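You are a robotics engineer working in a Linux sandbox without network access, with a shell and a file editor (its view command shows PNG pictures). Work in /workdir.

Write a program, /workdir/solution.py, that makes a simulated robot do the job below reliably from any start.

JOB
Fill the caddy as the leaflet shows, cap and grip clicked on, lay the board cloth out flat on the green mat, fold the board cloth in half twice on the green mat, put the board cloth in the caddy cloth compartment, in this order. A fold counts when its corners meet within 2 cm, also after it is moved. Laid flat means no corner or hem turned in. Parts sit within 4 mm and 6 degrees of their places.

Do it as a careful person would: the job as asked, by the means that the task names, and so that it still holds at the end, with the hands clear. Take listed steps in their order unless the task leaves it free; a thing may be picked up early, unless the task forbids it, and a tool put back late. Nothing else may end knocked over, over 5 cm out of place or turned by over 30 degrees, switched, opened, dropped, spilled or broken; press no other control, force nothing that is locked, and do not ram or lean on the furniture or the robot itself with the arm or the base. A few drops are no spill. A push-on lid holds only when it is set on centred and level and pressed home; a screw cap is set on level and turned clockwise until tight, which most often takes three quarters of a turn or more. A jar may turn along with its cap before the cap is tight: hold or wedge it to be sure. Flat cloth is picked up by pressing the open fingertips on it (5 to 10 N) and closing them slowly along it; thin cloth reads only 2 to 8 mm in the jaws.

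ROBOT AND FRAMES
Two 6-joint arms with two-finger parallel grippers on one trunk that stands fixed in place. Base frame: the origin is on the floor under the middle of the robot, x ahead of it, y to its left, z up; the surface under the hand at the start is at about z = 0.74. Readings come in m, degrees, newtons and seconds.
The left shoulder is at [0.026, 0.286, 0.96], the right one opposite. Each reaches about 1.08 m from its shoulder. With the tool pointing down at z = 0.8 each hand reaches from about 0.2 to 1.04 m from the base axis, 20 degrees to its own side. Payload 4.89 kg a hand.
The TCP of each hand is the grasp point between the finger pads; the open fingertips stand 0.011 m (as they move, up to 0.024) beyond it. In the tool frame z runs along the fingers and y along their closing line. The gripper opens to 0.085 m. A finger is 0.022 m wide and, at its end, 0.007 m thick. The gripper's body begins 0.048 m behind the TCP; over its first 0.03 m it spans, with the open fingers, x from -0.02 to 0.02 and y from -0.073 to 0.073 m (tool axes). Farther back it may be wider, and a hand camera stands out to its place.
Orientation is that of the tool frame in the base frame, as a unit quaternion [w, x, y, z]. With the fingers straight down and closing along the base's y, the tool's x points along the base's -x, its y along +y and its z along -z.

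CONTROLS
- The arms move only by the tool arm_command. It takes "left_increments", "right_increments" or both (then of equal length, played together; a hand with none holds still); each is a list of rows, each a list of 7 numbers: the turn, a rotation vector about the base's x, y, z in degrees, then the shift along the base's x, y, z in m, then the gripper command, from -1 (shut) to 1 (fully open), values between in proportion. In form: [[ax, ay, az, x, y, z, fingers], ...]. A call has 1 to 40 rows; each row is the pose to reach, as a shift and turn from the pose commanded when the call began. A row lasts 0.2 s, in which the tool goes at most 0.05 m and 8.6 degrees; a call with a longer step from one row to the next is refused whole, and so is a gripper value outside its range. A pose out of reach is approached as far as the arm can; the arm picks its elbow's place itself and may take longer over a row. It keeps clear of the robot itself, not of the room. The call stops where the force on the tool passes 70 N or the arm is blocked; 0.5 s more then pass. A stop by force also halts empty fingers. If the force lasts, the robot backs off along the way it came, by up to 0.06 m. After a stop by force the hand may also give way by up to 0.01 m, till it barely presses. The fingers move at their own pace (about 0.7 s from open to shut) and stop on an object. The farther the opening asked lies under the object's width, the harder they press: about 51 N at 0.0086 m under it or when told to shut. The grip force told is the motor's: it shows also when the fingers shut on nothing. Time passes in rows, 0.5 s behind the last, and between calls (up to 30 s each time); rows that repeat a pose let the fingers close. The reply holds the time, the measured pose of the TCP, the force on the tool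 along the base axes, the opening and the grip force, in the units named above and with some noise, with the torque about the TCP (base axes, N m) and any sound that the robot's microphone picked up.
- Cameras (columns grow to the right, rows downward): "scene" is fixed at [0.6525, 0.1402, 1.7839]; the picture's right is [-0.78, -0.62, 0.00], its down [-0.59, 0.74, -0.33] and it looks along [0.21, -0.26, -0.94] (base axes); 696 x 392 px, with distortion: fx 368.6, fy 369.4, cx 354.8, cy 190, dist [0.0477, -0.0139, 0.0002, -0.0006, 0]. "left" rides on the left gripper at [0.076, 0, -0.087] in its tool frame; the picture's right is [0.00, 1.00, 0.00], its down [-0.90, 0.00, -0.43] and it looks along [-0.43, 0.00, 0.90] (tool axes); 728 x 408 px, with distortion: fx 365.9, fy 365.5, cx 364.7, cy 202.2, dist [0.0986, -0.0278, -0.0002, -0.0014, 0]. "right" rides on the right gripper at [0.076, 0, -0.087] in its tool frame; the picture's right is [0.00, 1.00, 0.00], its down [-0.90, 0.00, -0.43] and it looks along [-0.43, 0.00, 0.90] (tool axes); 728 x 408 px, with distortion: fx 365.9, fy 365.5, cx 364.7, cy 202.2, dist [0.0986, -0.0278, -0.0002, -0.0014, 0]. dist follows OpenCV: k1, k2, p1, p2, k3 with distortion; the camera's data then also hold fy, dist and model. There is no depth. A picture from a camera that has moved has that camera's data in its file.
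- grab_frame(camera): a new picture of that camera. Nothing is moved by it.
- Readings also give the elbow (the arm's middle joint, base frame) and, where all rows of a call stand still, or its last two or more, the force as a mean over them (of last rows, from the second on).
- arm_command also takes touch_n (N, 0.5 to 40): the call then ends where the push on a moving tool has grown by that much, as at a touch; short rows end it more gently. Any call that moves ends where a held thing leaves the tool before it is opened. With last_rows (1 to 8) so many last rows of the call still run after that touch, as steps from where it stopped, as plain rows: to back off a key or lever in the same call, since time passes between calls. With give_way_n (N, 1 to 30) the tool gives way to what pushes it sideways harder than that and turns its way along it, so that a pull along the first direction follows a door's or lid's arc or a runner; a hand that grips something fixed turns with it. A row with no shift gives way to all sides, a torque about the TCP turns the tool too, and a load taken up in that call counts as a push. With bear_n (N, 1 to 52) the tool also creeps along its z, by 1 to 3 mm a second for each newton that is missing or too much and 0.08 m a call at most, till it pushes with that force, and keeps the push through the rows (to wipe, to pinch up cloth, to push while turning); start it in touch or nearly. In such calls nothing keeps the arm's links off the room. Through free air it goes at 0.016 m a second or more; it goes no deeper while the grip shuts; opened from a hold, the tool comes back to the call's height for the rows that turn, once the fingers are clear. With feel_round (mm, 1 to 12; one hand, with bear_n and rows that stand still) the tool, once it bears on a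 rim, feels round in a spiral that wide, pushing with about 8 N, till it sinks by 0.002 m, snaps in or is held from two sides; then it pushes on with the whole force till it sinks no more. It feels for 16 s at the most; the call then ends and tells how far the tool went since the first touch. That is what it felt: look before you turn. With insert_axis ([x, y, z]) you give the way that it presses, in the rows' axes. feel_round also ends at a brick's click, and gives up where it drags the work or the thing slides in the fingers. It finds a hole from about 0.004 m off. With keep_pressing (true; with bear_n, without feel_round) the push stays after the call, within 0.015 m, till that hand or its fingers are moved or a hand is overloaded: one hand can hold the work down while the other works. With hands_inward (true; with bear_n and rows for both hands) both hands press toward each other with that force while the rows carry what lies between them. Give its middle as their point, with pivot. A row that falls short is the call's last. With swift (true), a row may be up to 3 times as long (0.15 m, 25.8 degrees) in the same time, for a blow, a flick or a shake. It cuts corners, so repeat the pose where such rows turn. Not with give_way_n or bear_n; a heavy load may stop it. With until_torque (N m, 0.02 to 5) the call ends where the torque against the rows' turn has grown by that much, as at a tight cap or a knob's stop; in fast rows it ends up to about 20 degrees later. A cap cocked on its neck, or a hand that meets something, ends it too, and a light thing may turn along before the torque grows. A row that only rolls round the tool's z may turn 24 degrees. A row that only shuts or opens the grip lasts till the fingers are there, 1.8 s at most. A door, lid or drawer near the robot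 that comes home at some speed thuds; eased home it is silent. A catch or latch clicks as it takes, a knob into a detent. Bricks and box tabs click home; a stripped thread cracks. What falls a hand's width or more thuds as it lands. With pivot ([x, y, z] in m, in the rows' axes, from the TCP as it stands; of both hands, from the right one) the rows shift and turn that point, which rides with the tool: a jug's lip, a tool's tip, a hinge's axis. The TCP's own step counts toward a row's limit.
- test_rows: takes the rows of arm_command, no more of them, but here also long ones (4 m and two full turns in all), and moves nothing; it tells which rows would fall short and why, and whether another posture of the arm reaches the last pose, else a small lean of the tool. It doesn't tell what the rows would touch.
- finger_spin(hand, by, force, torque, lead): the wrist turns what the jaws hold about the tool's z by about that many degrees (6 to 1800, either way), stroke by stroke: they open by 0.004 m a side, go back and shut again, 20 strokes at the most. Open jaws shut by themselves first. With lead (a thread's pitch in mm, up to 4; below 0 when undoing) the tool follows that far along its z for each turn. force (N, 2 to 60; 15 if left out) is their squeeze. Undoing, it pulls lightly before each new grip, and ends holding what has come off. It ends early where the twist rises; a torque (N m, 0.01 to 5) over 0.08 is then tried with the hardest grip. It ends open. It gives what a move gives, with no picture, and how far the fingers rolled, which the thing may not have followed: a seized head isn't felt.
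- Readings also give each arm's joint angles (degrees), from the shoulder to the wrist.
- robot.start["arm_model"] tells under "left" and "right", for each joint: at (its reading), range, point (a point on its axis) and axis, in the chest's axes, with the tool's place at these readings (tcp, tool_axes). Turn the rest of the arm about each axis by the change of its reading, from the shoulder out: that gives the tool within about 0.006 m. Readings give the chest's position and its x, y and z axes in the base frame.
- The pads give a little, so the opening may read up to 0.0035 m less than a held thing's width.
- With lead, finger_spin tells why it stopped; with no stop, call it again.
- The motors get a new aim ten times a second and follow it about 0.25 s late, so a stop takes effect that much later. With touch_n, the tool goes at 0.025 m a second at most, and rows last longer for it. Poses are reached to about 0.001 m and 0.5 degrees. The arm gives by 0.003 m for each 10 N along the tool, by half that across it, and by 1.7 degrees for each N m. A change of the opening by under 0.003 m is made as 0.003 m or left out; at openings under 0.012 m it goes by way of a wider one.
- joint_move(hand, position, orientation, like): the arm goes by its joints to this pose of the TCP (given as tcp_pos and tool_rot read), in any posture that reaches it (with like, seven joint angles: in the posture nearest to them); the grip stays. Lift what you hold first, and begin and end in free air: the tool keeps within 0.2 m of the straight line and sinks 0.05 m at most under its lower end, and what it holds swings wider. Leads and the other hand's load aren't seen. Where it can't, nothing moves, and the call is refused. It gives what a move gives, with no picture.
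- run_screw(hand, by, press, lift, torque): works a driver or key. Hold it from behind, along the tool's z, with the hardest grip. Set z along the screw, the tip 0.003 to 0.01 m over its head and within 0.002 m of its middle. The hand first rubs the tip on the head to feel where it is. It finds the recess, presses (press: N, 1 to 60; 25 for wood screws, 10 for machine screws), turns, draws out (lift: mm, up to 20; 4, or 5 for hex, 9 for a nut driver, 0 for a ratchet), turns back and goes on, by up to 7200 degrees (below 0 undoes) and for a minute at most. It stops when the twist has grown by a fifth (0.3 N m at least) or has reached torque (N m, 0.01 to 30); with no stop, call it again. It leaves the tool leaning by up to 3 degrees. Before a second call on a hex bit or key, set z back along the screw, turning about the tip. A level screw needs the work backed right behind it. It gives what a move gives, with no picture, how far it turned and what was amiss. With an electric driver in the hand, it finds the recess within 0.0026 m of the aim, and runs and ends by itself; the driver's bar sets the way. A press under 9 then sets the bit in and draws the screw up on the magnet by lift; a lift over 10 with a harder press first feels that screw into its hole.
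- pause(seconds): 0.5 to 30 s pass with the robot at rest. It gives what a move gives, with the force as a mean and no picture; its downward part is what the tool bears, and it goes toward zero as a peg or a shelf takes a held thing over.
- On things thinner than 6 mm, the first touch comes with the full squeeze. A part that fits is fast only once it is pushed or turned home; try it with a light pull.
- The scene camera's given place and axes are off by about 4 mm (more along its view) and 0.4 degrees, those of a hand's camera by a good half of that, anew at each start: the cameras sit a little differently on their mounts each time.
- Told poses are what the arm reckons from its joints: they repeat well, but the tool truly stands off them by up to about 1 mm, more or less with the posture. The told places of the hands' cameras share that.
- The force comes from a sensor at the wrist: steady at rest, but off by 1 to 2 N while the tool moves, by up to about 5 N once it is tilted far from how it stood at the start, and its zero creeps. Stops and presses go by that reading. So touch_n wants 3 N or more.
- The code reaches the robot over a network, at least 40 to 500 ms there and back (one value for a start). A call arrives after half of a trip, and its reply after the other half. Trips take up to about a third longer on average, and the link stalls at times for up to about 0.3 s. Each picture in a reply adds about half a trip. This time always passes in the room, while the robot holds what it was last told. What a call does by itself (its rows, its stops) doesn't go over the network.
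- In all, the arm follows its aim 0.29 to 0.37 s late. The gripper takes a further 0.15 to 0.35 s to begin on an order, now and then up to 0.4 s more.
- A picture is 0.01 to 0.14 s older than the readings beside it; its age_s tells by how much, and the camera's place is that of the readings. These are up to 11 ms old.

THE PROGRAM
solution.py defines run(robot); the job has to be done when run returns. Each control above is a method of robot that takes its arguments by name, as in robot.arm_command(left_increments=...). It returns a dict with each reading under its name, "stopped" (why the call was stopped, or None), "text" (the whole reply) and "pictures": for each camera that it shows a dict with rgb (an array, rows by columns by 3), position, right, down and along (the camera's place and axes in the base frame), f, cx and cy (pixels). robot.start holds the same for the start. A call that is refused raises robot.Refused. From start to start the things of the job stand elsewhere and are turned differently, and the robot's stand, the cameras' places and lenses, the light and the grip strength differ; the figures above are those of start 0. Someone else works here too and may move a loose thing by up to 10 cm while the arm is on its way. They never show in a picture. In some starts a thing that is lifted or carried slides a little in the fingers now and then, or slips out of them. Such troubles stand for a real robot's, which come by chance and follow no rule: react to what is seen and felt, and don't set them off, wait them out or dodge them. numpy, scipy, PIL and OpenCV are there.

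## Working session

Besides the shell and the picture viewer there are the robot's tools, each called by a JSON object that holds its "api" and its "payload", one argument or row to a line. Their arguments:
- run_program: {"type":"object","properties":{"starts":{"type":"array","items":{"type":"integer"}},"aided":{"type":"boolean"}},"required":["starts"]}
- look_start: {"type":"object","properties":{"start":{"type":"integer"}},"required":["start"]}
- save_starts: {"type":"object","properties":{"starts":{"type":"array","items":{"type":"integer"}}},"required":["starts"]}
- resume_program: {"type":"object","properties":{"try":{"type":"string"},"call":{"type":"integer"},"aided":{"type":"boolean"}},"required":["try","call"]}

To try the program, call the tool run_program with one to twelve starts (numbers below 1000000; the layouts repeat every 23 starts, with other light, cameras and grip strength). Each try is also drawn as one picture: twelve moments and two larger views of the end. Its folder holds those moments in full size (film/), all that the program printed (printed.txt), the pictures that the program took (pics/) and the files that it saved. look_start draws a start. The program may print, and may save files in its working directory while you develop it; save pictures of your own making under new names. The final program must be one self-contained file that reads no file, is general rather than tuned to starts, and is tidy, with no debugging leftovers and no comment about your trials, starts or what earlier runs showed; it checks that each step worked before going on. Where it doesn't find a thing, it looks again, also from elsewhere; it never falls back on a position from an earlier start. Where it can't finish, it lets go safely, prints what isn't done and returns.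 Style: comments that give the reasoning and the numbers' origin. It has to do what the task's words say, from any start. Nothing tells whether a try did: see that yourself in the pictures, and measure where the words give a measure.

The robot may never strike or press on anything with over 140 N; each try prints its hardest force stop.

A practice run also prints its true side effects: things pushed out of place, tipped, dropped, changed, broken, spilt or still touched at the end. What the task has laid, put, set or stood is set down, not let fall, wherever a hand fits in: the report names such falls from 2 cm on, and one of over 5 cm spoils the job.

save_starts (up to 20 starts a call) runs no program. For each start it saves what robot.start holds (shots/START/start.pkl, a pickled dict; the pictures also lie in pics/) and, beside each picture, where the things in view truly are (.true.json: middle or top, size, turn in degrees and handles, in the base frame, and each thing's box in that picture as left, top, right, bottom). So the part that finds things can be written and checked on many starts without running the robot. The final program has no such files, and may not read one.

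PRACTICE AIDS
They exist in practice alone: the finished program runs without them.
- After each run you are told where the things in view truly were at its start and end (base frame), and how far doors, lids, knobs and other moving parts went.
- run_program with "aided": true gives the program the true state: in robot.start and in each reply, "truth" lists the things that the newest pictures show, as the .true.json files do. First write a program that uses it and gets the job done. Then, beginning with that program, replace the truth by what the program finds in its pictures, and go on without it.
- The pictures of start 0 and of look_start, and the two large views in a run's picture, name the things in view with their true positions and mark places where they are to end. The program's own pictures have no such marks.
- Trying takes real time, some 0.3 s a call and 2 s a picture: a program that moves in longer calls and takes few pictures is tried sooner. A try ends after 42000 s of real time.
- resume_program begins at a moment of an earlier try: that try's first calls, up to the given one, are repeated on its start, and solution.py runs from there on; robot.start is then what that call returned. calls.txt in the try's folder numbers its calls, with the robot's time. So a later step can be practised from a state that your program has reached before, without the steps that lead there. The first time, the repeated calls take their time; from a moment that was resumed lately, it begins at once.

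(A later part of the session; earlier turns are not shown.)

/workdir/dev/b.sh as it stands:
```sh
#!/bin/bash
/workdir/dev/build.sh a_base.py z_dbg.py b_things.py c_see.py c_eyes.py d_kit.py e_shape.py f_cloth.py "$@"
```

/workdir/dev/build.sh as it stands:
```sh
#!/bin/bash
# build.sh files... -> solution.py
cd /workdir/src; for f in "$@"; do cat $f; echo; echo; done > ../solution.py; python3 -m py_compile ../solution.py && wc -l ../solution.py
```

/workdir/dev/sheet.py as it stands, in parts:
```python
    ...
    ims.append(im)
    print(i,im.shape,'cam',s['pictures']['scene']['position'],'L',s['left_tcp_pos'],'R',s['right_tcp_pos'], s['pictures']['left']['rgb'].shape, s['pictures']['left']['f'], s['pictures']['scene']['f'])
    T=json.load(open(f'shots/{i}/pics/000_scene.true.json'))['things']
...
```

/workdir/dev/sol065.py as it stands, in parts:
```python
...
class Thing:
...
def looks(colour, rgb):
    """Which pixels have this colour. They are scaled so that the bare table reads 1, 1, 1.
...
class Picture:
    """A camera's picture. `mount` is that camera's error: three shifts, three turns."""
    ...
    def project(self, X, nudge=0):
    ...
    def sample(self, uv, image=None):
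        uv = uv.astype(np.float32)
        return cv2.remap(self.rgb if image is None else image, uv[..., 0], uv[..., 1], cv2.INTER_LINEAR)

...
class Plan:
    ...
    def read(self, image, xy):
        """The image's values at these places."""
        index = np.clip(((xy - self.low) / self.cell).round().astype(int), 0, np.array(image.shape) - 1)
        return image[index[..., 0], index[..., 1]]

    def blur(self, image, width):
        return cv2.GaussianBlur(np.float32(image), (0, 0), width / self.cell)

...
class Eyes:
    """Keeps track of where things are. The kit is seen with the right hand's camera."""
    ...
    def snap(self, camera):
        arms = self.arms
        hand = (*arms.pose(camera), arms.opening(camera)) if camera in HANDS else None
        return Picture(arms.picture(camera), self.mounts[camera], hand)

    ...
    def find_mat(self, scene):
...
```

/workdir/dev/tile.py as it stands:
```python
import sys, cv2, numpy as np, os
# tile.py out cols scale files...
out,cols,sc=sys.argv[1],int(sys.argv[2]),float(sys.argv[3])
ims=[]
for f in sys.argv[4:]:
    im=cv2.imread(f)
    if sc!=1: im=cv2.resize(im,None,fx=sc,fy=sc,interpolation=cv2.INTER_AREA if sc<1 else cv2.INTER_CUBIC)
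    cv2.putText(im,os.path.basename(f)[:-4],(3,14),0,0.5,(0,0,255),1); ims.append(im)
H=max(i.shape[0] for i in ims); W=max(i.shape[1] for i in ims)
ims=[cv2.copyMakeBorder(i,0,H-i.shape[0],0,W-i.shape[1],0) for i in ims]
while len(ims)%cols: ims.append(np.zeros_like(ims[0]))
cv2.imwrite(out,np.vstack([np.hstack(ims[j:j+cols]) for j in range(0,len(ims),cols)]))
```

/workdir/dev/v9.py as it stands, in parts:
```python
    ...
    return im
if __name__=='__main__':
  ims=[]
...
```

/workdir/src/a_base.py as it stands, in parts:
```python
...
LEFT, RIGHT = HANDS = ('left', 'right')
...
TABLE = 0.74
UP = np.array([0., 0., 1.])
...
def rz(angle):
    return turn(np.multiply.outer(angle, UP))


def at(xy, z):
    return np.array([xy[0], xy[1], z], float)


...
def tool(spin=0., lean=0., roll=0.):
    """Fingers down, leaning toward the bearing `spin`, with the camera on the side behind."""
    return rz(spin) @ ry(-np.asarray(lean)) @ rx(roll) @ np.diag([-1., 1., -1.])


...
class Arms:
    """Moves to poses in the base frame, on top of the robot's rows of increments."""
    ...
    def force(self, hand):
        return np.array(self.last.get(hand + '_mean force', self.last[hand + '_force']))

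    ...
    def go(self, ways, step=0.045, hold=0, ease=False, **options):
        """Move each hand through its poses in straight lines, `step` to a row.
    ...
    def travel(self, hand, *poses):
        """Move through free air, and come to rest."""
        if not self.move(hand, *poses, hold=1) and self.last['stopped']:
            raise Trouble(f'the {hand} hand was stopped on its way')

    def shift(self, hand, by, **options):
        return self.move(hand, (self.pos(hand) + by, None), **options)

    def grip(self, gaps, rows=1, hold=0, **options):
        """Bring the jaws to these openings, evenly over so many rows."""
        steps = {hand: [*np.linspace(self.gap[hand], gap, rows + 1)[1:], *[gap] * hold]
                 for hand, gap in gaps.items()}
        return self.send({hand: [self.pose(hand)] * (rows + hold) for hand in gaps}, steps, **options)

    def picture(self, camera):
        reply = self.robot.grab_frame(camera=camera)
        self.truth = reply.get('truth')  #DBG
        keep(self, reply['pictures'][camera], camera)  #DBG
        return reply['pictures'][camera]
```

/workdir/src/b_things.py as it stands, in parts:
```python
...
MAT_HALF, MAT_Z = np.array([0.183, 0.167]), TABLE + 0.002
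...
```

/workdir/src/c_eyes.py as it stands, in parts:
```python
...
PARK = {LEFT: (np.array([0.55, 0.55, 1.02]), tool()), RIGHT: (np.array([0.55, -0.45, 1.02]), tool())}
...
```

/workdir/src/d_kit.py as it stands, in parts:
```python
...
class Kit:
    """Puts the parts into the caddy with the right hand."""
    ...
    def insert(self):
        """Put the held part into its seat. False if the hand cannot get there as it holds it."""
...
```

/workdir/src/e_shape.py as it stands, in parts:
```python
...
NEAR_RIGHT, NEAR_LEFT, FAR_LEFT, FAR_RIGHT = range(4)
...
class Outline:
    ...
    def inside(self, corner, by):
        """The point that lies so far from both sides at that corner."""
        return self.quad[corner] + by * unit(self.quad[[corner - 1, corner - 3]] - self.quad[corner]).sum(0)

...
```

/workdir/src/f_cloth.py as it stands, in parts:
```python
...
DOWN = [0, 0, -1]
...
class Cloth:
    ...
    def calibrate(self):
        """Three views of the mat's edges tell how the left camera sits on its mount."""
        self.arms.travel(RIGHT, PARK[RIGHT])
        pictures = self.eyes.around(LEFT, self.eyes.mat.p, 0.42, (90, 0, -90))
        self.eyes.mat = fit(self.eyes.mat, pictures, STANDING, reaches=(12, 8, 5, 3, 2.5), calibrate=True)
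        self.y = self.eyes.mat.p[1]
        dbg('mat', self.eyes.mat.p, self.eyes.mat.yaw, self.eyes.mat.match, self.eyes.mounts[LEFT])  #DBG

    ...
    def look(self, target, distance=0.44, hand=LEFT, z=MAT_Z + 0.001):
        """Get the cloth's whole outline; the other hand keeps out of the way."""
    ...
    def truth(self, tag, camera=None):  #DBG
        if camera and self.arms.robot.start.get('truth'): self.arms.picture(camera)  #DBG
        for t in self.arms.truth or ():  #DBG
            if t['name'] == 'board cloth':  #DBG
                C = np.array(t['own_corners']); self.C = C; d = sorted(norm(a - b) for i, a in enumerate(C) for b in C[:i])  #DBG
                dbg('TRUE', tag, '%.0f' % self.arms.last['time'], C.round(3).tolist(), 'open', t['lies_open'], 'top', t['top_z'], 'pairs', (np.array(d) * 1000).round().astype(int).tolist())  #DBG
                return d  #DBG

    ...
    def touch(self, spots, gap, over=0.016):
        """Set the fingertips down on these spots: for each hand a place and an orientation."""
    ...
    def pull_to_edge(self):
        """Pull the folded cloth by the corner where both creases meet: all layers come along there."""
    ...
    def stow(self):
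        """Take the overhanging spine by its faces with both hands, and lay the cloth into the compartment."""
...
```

View /workdir/dev/a.png

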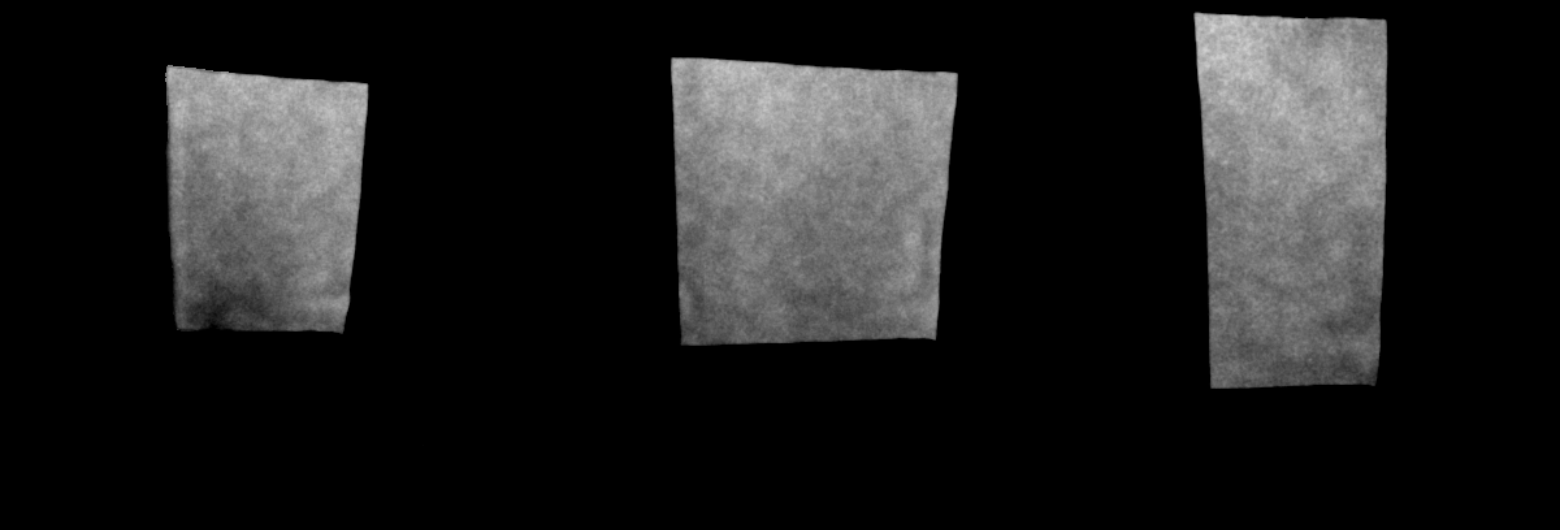

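```bash
cd /workdir; awk '$2>355 && $2<366' runs/074_start5/calls.txt; cat > src/t_x.py <<'E'
def run(robot):
    arms = Arms(robot); eyes = Eyes(arms); kit = Kit(arms, eyes)
    arms.go(PARK, hold=1); eyes.find_mat(eyes.snap('scene'))
    t = [t for t in arms.truth if t['name'] == 'kit caddy'][0]
    eyes.things['caddy'] = Thing('caddy', at(t['centre'], TABLE + 0.001), rz(t['yaw']))
    c = Cloth(arms, eyes, kit); c.calibrate()
    c.look([0.77, 0.02], 0.28, z=MAT_Z + 0.003)
    for f, d in ((10, 0.012), (25, 0.008), (25, 0.02)):
        xy = c.seen.inside(FAR_LEFT, d)
        c.touch({LEFT: (xy, tool(-45))}, 0, over=0.03)
        arms.grip({LEFT: 0}, rows=1, hold=12, bear_n=f, insert_axis=DOWN); print(arms.force(LEFT))
        arms.shift(LEFT, 0.1 * UP, hold=3); print(f, d, np.round(c.truth('pressed', LEFT), 3), c.C.tolist())
    c.look([0.77, 0.02], 0.28, z=MAT_Z + 0.003)
    arms.travel(LEFT, PARK[LEFT])
    c.pull_to_edge(); c.stow()
    arms.go(PARK)
E
dev/b.sh t_x.py
```

```text
144 356.0 s arm_command
145 361.4 s arm_command
146 361.4 s grab_frame
147 364.8 s arm_command
1972 ../solution.py
```

{"api": "resume_program", "payload": {
  "try": "074_start5",
  "call": 146,
  "aided": true
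}}

```text
start 5: the program ran to its end; ended at 515 s after 59 calls; force stops 0; side effects: none; picture: runs/075_start5/film.png
truly, at the start (base frame, m): kit caddy middle [0.852, -0.216, 0.759], turned 103.0 degrees; kit pen middle [0.945, -0.528, 0.812], turned -90.0 degrees; kit pen middle [0.945, -0.436, 0.812], turned -90.0 degrees; kit pen middle [0.945, -0.574, 0.812], turned -90.0 degrees; kit pen middle [0.945, -0.482, 0.812], turned -90.0 degrees; cleaner bottle middle [0.652, -0.519, 0.798], turned 86.0 degrees; eraser pad middle [0.814, -0.468, 0.751], turned 1.0 degrees; spray cap middle [0.998, -0.539, 0.755], turned -129.0 degrees; eraser grip middle [0.866, -0.66, 0.751], turned -68.0 degrees; board cloth middle [0.836, 0.192, 0.763], its own corners [[0.731, 0.125, 0.745], [0.826, 0.184, 0.741], [0.894, 0.309, 0.743], [0.846, 0.125, 0.743]], 22% lying open; green mat top [0.835, 0.008, 0.742], turned -90.0 degrees; caddy cloth compartment top [0.903, -0.204, 0.746], turned 103.0 degrees
truly, at the end (base frame, m): kit caddy middle [0.757, -0.3, 0.758], turned -90.0 degrees; kit pen middle [0.945, -0.528, 0.812], turned -90.0 degrees; kit pen middle [0.945, -0.436, 0.812], turned -90.0 degrees; kit pen middle [0.945, -0.574, 0.812], turned -90.0 degrees; kit pen middle [0.945, -0.482, 0.812], turned -90.0 degrees; cleaner bottle middle [0.674, -0.548, 0.798], turned 51.0 degrees; eraser pad middle [0.974, -0.327, 0.751], turned 10.0 degrees; spray cap middle [0.998, -0.539, 0.755], turned -129.0 degrees; eraser grip middle [0.866, -0.66, 0.751], turned -68.0 degrees; board cloth middle [0.685, -0.31, 0.754], its own corners [[0.752, -0.253, 0.753], [0.76, -0.204, 0.745], [0.769, -0.261, 0.745], [0.756, -0.4, 0.746]],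 32% lying open; green mat top [0.835, 0.008, 0.742], turned -90.0 degrees; caddy cloth compartment top [0.705, -0.3, 0.744], turned -90.0 degrees
[-2.98  1.39  9.16]
10 0.012 [0.008 0.066 0.073 0.084 0.15  0.157] [[0.846, 0.09, 0.747], [0.848, 0.083, 0.743], [0.843, 0.017, 0.743], [0.846, -0.067, 0.743]]
[-6.26  2.31 22.11]
25 0.008 [0.008 0.066 0.073 0.084 0.15  0.157] [[0.847, 0.09, 0.747], [0.848, 0.083, 0.743], [0.843, 0.017, 0.743], [0.846, -0.067, 0.743]]
[-6.07  2.64 22.06]
25 0.02 [0.01  0.066 0.075 0.084 0.15  0.159] [[0.846, 0.092, 0.748], [0.848, 0.083, 0.743], [0.843, 0.017, 0.743], [0.846, -0.067, 0.743]]
EDGE [0.174] [[0.535, -0.208], [0.556, -0.034]]
STOWED [0.196] 511
```

```bash
cd /workdir; grep -v "  pic" runs/075_start5/log.txt | cut -c1-200 | head -8; cd runs/075_start5; ls *.png | head -12; python3 ../../dev/tile.py ../../dev/a.png 3 0.7 v001_scene.png v005_left.png v006_left.png
```

```text
mat [0.8343 0.0071 0.742 ] 0.2536 0.9988 [ 0.0005  0.0013  0.004  -0.1928 -0.2212 -0.3254]
TRUE look 389 [[0.846, 0.091, 0.748], [0.848, 0.083, 0.743], [0.843, 0.017, 0.743], [0.846, -0.067, 0.743]] open 0.3100 top 0.7780 pairs [10, 66, 74, 84, 150, 158]
  seen area 0.0263 quad [[0.741, -0.064], [0.688, 0.063], [0.858, 0.108], [0.843, -0.115]] sides [137 176 224 115] missing [ 3 15 22  5]
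TRUE look 391 [[0.846, 0.091, 0.748], [0.848, 0.083, 0.743], [0.843, 0.017, 0.743], [0.846, -0.067, 0.743]] open 0.3100 top 0.7780 pairs [10, 66, 74, 84, 150, 158]
  seen area 0.0260 quad [[0.742, -0.063], [0.683, 0.073], [0.856, 0.092], [0.845, -0.113]] sides [148 174 206 115] missing [ 4 18 11  6]
TRUE pressed 402 [[0.846, 0.09, 0.747], [0.848, 0.083, 0.743], [0.843, 0.017, 0.743], [0.846, -0.067, 0.743]] open 0.3100 top 0.7780 pairs [8, 66, 73, 84, 150, 157]
TRUE pressed 412 [[0.847, 0.09, 0.747], [0.848, 0.083, 0.743], [0.843, 0.017, 0.743], [0.846, -0.067, 0.743]] open 0.3100 top 0.7780 pairs [8, 66, 73, 84, 150, 157]
TRUE pressed 421 [[0.846, 0.092, 0.748], [0.848, 0.083, 0.743], [0.843, 0.017, 0.743], [0.846, -0.067, 0.743]] open 0.3100 top 0.7780 pairs [10, 66, 75, 84, 150, 159]
film.png
t005.png
t006.png
t010.png
t011.png
t012.png
t013.png
t016.png
v001_scene.png
v002_left.png
v003_left.png
v004_left.png
```

View /workdir/dev/a.png

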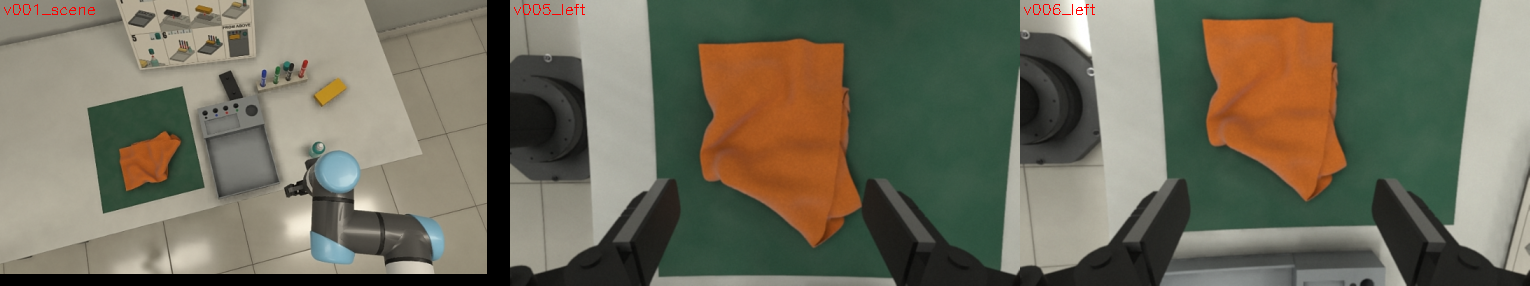

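```bash
cd /workdir; sed -n 1,150p src/b_things.py | grep -v "^$" | cut -c1-170
```

```text
# ---------------------------------------------------------------- the things of the kit
# Sizes were measured in close-ups from the hand camera. Each thing's origin is the middle
# of its foot, with z up.
def ring(radius, z, x=0., y=0., count=32):
    angles = np.arange(count) * 2 * np.pi / count
    return np.stack([x + radius * np.cos(angles), y + radius * np.sin(angles), z + 0 * angles], 1)
def balls_along(xs, ys, zs, radius):
    points = grid(xs, ys, zs)
    return np.c_[points, np.full(len(points), radius)]
class Shape:
    """A part: its convex outline, the balls that stand for it as an obstacle, and its grip."""
    def __init__(self, colour, outline, balls, width, height, length=None, grip_z=None,
                 plain=(), printed=(), foot=-1.):
        self.colour, self.outline, self.balls = colour, outline, balls
        self.width, self.height = width, height
        self.length = length     # boxes only: along their x
        self.grip_z = grip_z     # tall parts only: where the TCP takes them
        self.plain = plain       # round parts only: heights that show the pure colour
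        self.printed = printed   # spans of height where print or a white piece breaks the outline
        self.foot = foot         # seen from above, the outline below this is lost in glare and shadow
def box_shape(colour, height, inset=0.):
    half = np.array([0.0545, 0.0235])
    outline = np.vstack([grid(*np.outer(half - inset, [-1, 1]), [0]),
                         grid(*np.outer(half, [-1, 1]), [0.008, height])])
    balls = balls_along(np.linspace(-0.047, 0.047, 7), [-0.016, 0, 0.016], [0.014], 0.009)
    return Shape(colour, outline, balls, 2 * half[1], height, length=2 * half[0], foot=height - 0.005)
def round_shape(colour, profile, height, **more):
    radius = max(r for r, _ in profile)
    zs = np.arange(height - 0.006, 0, -0.012)
    balls = balls_along([0], [0], zs, radius)
    balls[:, 3] = np.interp(zs, [z for _, z in profile], [r for r, _ in profile])
    outline = np.vstack([ring(r, z) for r, z in profile])
    return Shape(colour, outline, balls, 2 * radius, height, **more)
PENS = ('black pen', 'blue pen', 'red pen', 'green pen')
PEN_BAND = 0.098    # the white ring under a pen's cap
SHAPES = {
    'pad': box_shape('black', 0.014, inset=0.0009),
    'grip': box_shape('yellow', 0.022),
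    'bottle': round_shape('teal', [(0.02, 0.001), (0.02, 0.076), (0.0175, 0.084), (0.0125, 0.089)],
                          0.116, grip_z=0.076, plain=(0.01, 0.07, 0.08),
                          printed=[(0.008, 0.062), (0.086, 1)], foot=0.01),
    'cap': round_shape('teal', [(0.0125, 0), (0.0125, 0.029), (0.0115, 0.03)], 0.03, plain=(0.01, 0.028)),
    **{pen: round_shape(pen.split()[0], [(0.0078, 0), (0.0078, 0.131), (0.0065, 0.134)], 0.134,
                        grip_z=0.121, plain=(0.115, 0.135), printed=[(0.029, 0.104)])
       for pen in PENS},
}
BOTTLE_NECK = np.vstack([ring(0.012, 0.089), ring(0.011, 0.103), ring(0.006, 0.116)])
RACK_FLOOR, RACK_TOP = 0.005, 0.031
# The caddy: a cloth compartment at -y, and at +y a block with the holes.
CADDY_HALF, CADDY_TOP, CADDY_FLOOR = np.array([0.105, 0.156]), 0.036, 0.004
COMPARTMENT = np.array([0., -0.052, CADDY_FLOOR])
RECESS, BOTTLE_HOLE = np.array([-0.0342, 0.0815, 0.031]), np.array([0.074, 0.104, 0.005])
PEN_HOLES = [np.array([-0.082 + 0.036 * k, 0.134, 0.005]) for k in range(4)]
DOTS = [at(hole - [0, 0.0174, 0], CADDY_TOP) for hole in PEN_HOLES]
CADDY_MARKS = [*(ring(0.00865, CADDY_TOP - 0.001, *hole[:2]) for hole in PEN_HOLES),
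               *(ring(0.0043, CADDY_TOP, *dot[:2]) for dot in DOTS),
               ring(0.021, CADDY_TOP - 0.001, *BOTTLE_HOLE[:2])]
MAT_HALF, MAT_Z = np.array([0.183, 0.167]), TABLE + 0.002
CADDY_BALLS = np.vstack([
    balls_along([-0.102, 0.102], np.arange(-0.153, 0.05, 0.017), [0.026], 0.006),
    balls_along(np.linspace(-0.102, 0.102, 13), [-0.153], [0.026], 0.006),
    balls_along(np.linspace(-0.095, 0.095, 10), np.linspace(0.057, 0.146, 5), [0.024], 0.012)])
class Thing:
    def __init__(self, name, p, R=None, sunk=-1., contents=()):
        self.name, self.p = name, np.array(p, float)
        self.R = np.eye(3) if R is None else R
        self.shape = SHAPES.get(name)
        self.sunk = sunk            # up to this height it is out of sight in a hole
        self.contents = contents    # the things that it carries, in its own frame
        self.match = self.views = 0
    def rated(self, match, views):
        self.match, self.views = match, views
        return self
    @property
    def yaw(self):
        return bearing(self.R[:, 0])
    @property
    def upright(self):
        return self.R[2, 2] > 0.95
    @property
    def across(self):
        """The level axis at right angles to its length."""
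        return unit(np.cross(UP, self.R[:, 0 if self.shape.length else 2]))
    @property
    def middle(self):
        return self.place([0, 0, self.shape.height / 2] if self.shape else [0, 0, 0])
    def place(self, local):
        """Points of the thing's own frame in the base frame."""
        return self.p + np.asarray(local, float) @ self.R.T
    def posed(self, p, R):
        return Thing(self.name, p, R, self.sunk, self.contents)
    def out_of(self, p, R):
        """This thing, given in the frame (p, R), in the base frame."""
        return self.posed(p + R @ self.p, R @ self.R)
    def into(self, p, R):
        return self.posed(R.T @ (self.p - p), R.T @ self.R)
    def carried(self):
        return [thing.out_of(self.p, self.R) for thing in self.contents]
    def moved(self, by):
        """The same thing, shifted by[:3] and turned by[3:] about its middle."""
        swing, middle = turn(by[3:]), self.middle
        return self.posed(middle + by[:3] + swing @ (self.p - middle), swing @ self.R)
    def pieces(self):
        """The convex pieces by which it is known in a picture, with their colours."""
        if self.name == 'caddy':
            return [(mark, 'mark') for mark in CADDY_MARKS]
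        if self.name == 'mat':
            return [(grid(*np.outer(MAT_HALF, [-1, 1]), [0]), 'mat')]
        return [(self.shape.outline, self.shape.colour)]
    def hides(self, other, eye):
        return (self.shape is not None and self.name != other.name
                and (other.shape is None or norm(self.middle - eye) < norm(other.middle - eye)))
    def balls(self):
        local = CADDY_BALLS if self.name == 'caddy' else self.shape.balls
        return np.c_[self.place(local[:, :3]), local[:, 3]]
def room_between(balls, others):
    if not len(others):
        return 1.
    return (norm(balls[:, None, :3] - others[:, :3]) - balls[:, None, 3] - others[:, 3]).min()
```

```bash
cd /workdir; python3 - <<'E'
import glob,re,cv2,numpy as np
ims=[]
for s,tags in ((2,('TRUE back','TRUE pinched')),(3,('TRUE back','TRUE pinched'))):
    d=f'/workdir/runs/074_start{s}'; L=open(d+'/log.txt').read().split('\n'); cur=None
    for i,l in enumerate(L):
        m=re.match(r'  pic (v\d+_\w+)',l)
        if m: cur=m[1]
        if l.startswith(tags):
            im=cv2.imread(f'{d}/{cur}.png')[60:408,130:600].copy(); cv2.putText(im,f'{s} {l[:18]}',(3,14),0,0.5,(255,0,0),1); ims.append(cv2.resize(im,None,fx=.85,fy=.85))
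            if 'back' in l: print(s,L[i+1])
cv2.imwrite('dev/a.png',np.vstack([np.hstack(ims[k:k+4]) for k in range(0,len(ims),4)]))
E
```

```text
2   pinched [('left', [0.8385, 0.1093, 0.7444], 0.0017)]
2   pinched [('left', [0.8401, 0.107, 0.7436], 0.002)]
3   pinched [('left', [0.8422, 0.2085, 0.7431], 0.0022)]
3   pinched [('left', [0.8402, 0.2033, 0.7432], 0.0022)]
```

View /workdir/dev/a.png

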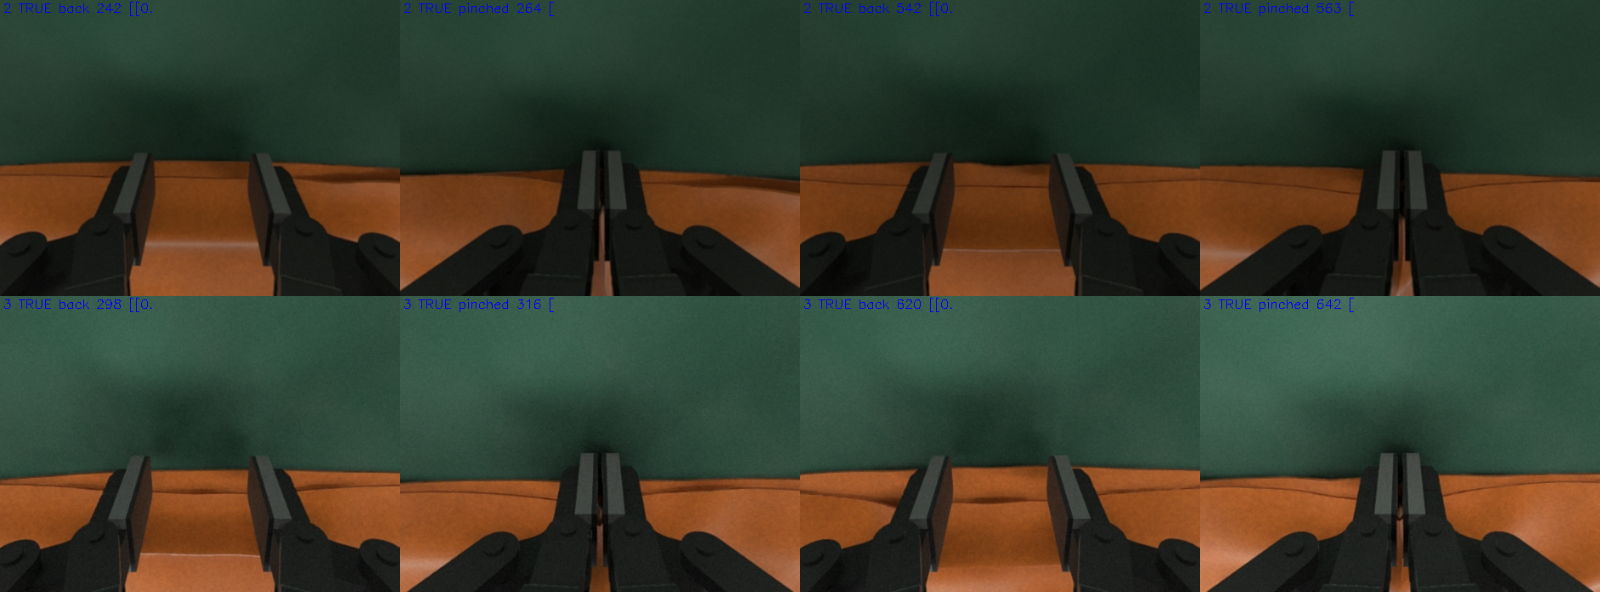

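```bash
cd /workdir; cat > dev/back.py <<'E'
import sys,glob,re,pickle,cv2,numpy as np
sys.path.insert(0,'/workdir'); from solution import *
def load(d,name):
    k=pickle.load(open(f'{d}/{name}.pkl','rb')); k['rgb']=cv2.imread(f'{d}/{name}.png')[:,:,::-1]
    return Picture(k,np.zeros(6)),k
def lines(picture, xy, z):
    red = picture.sample(picture.project(np.dstack([xy, np.full(xy.shape[:2], z)])))
    return red
if __name__=='__main__':
  for d in sorted(glob.glob('/workdir/runs/07[34]_start*')):
    L=open(d+'/log.txt').read().split('\n'); cur=None
    for i,l in enumerate(L):
        m=re.match(r'  pic (v\d+_\w+)',l)
        if m: cur=m[1]
        if l.startswith('FOLD'): print(d[-10:],l,re.sub(r'quad.*sides','',[x for x in L[i-4:i] if x.startswith('  seen')][-1]),end='\n' if 'FOLD2' in l else ' ')
        if l.startswith('TRUE back'):
            P,k=load(d,cur); p=np.array(k['state']['left_tcp_pos'])[:2]; out=np.array([1.,0])
            t=np.arange(-0.012,0.035,0.0005); s=np.arange(-0.012,0.0121,0.001)
            xy=p-t[:,None,None]*out+s[None,:,None]*np.array([0,1.])
            rgb=lines(P,xy,MAT_Z+0.002); on=looks('orange',rgb).mean(1)>0.5; e=on.argmax()
            red=cv2.blur(rgb[...,0],(3,1)); dark=1-red/cv2.morphologyEx(red,cv2.MORPH_CLOSE,np.ones((9,1),np.uint8)); dark[:e+4]=0
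            print('edge %.1f strip %.1f contrast %.2f'%(1000*t[e],1000*(np.median(t[dark.argmax(0)])-t[e]),np.median(dark.max(0))),L[i+1][-9:])
E
python3 dev/back.py
```

```text
073_start1 FOLD1 [0.005 0.008]   seen area 0.0431  [293 145 300 147] missing [1 1 5 4] edge 0.0 strip 21.0 contrast 0.40  0.0016)]
073_start1 FOLD1 [0.003 0.005]   seen area 0.0432  [293 146 299 146] missing [0 1 2 4] edge -1.5 strip 20.0 contrast 0.42  0.0021)]
73_start10 FOLD1 [0.003 0.005]   seen area 0.0435  [294 146 299 148] missing [1 1 3 4] edge -1.5 strip 19.0 contrast 0.16  0.0019)]
73_start10 FOLD1 [0.002 0.003]   seen area 0.0435  [295 146 298 147] missing [1 2 2 5] edge -1.5 strip 20.5 contrast 0.17  0.0019)]
73_start11 FOLD1 [0.017 0.022]   seen area 0.0433  [294 147 301 144] missing [0 2 9 2] edge -1.0 strip 24.0 contrast 0.23  0.0019)]
73_start11 FOLD1 [0.009 0.012]   seen area 0.0436  [299 145 298 148] missing [ 1 11  4  5] edge 0.5 strip 23.5 contrast 0.15  0.0019)]
73_start12 FOLD1 [0.002 0.004]   seen area 0.0431  [296 145 298 146] missing [ 0 11  4  3] edge -4.0 strip 10.5 contrast 0.16  0.0017)]
73_start12 FOLD1 [0.005 0.006]   seen area 0.0434  [294 147 299 146] missing [1 1 5 4] edge -1.5 strip 12.5 contrast 0.25 , 0.002)]
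073_start2 FOLD1 [0.004 0.006]   seen area 0.0435  [294 146 301 147] missing [2 1 4 7] edge -2.0 strip 17.5 contrast 0.17  0.0068)]
073_start2 FOLD1 [0.004 0.005]   seen area 0.0439  [298 146 300 149] missing [0 1 3 5] edge -1.0 strip 16.0 contrast 0.25  0.0054)]
073_start5 FOLD1 [0.005 0.006]   seen area 0.0432  [293 146 299 146] missing [0 1 5 5] edge -4.0 strip 15.5 contrast 0.20  0.0023)]
073_start5 FOLD1 [0.004 0.004]   seen area 0.0434  [296 146 298 146] missing [1 1 6 3] edge -3.0 strip 12.5 contrast 0.14 , 0.002)]
073_start8 FOLD1 [0.006 0.008]   seen area 0.0432  [294 145 295 148] missing [1 1 2 4] edge 0.5 strip 13.5 contrast 0.13  0.0017)]
073_start8 FOLD1 [0.004 0.006]   seen area 0.0430  [293 145 296 146] missing [0 1 3 4] edge -1.0 strip 17.0 contrast 0.17  0.0017)]
74_start10 FOLD1 [0.005 0.01 ]   seen area 0.0433  [293 146 301 147] missing [1 1 7 7] edge 0.5 strip 16.0 contrast 0.14  0.0057)]
74_start10 FOLD2 [0.013]   seen area 0.0220  [145 155 146 149] missing [3 8 3 2]
74_start13 FOLD1 [0.004 0.007]   seen area 0.0425  [290 145 297 145] missing [1 0 4 5] edge -2.5 strip 20.0 contrast 0.29  0.0022)]
74_start13 FOLD2 [0.012]   seen area 0.0221  [145 150 149 152] missing [2 3 2 4]
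074_start2 FOLD1 [0.007 0.014]   seen area 0.0434  [294 146 302 147] missing [ 1 10  5  6] edge -2.0 strip 9.0 contrast 0.11  0.0017)]
074_start2 FOLD2 [0.084]   seen area 0.0235  [143 152 159 164] missing [4 5 6 6]
074_start2 FOLD1 [0.003 0.005]   seen area 0.0436  [294 147 300 147] missing [1 1 4 2] edge 1.0 strip 11.5 contrast 0.22 , 0.002)]
074_start2 FOLD2 [0.017]   seen area 0.0227  [148 160 147 149] missing [1 9 4 1]
074_start3 FOLD1 [0.004 0.006]   seen area 0.0434  [293 148 300 146] missing [0 1 5 3] edge 5.0 strip 12.0 contrast 0.28  0.0022)]
074_start3 FOLD2 [0.014]   seen area 0.0217  [148 152 144 146] missing [4 4 2 1]
074_start3 FOLD1 [0.003 0.006]   seen area 0.0432  [292 146 299 146] missing [1 1 4 5] edge 3.0 strip 18.0 contrast 0.31  0.0022)]
074_start3 FOLD2 [0.011]   seen area 0.0219  [148 149 146 149] missing [1 4 1 2]
074_start5 FOLD1 [0.005 0.014]   seen area 0.0436  [296 147 298 147] missing [1 0 3 4] edge -2.0 strip 13.0 contrast 0.17  0.0023)]
074_start5 FOLD2 [0.016]   seen area 0.0220  [149 151 146 148] missing [1 5 1 2]
074_start8 FOLD1 [0.005 0.013]   seen area 0.0436  [293 146 300 149] missing [1 0 4 3] edge -1.0 strip 10.5 contrast 0.07 , 0.002)]
074_start8 FOLD2 [0.016]   seen area 0.0221  [145 151 149 150] missing [3 5 3 4]
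074_start8 FOLD1 [0.008 0.012]   seen area 0.0426  [291 145 298 145] missing [1 1 5 7] edge 0.5 strip 16.0 contrast 0.11  0.0017)]
074_start8 FOLD2 [0.028]   seen area 0.0227  [144 147 157 157] missing [ 4  2  2 11]
```

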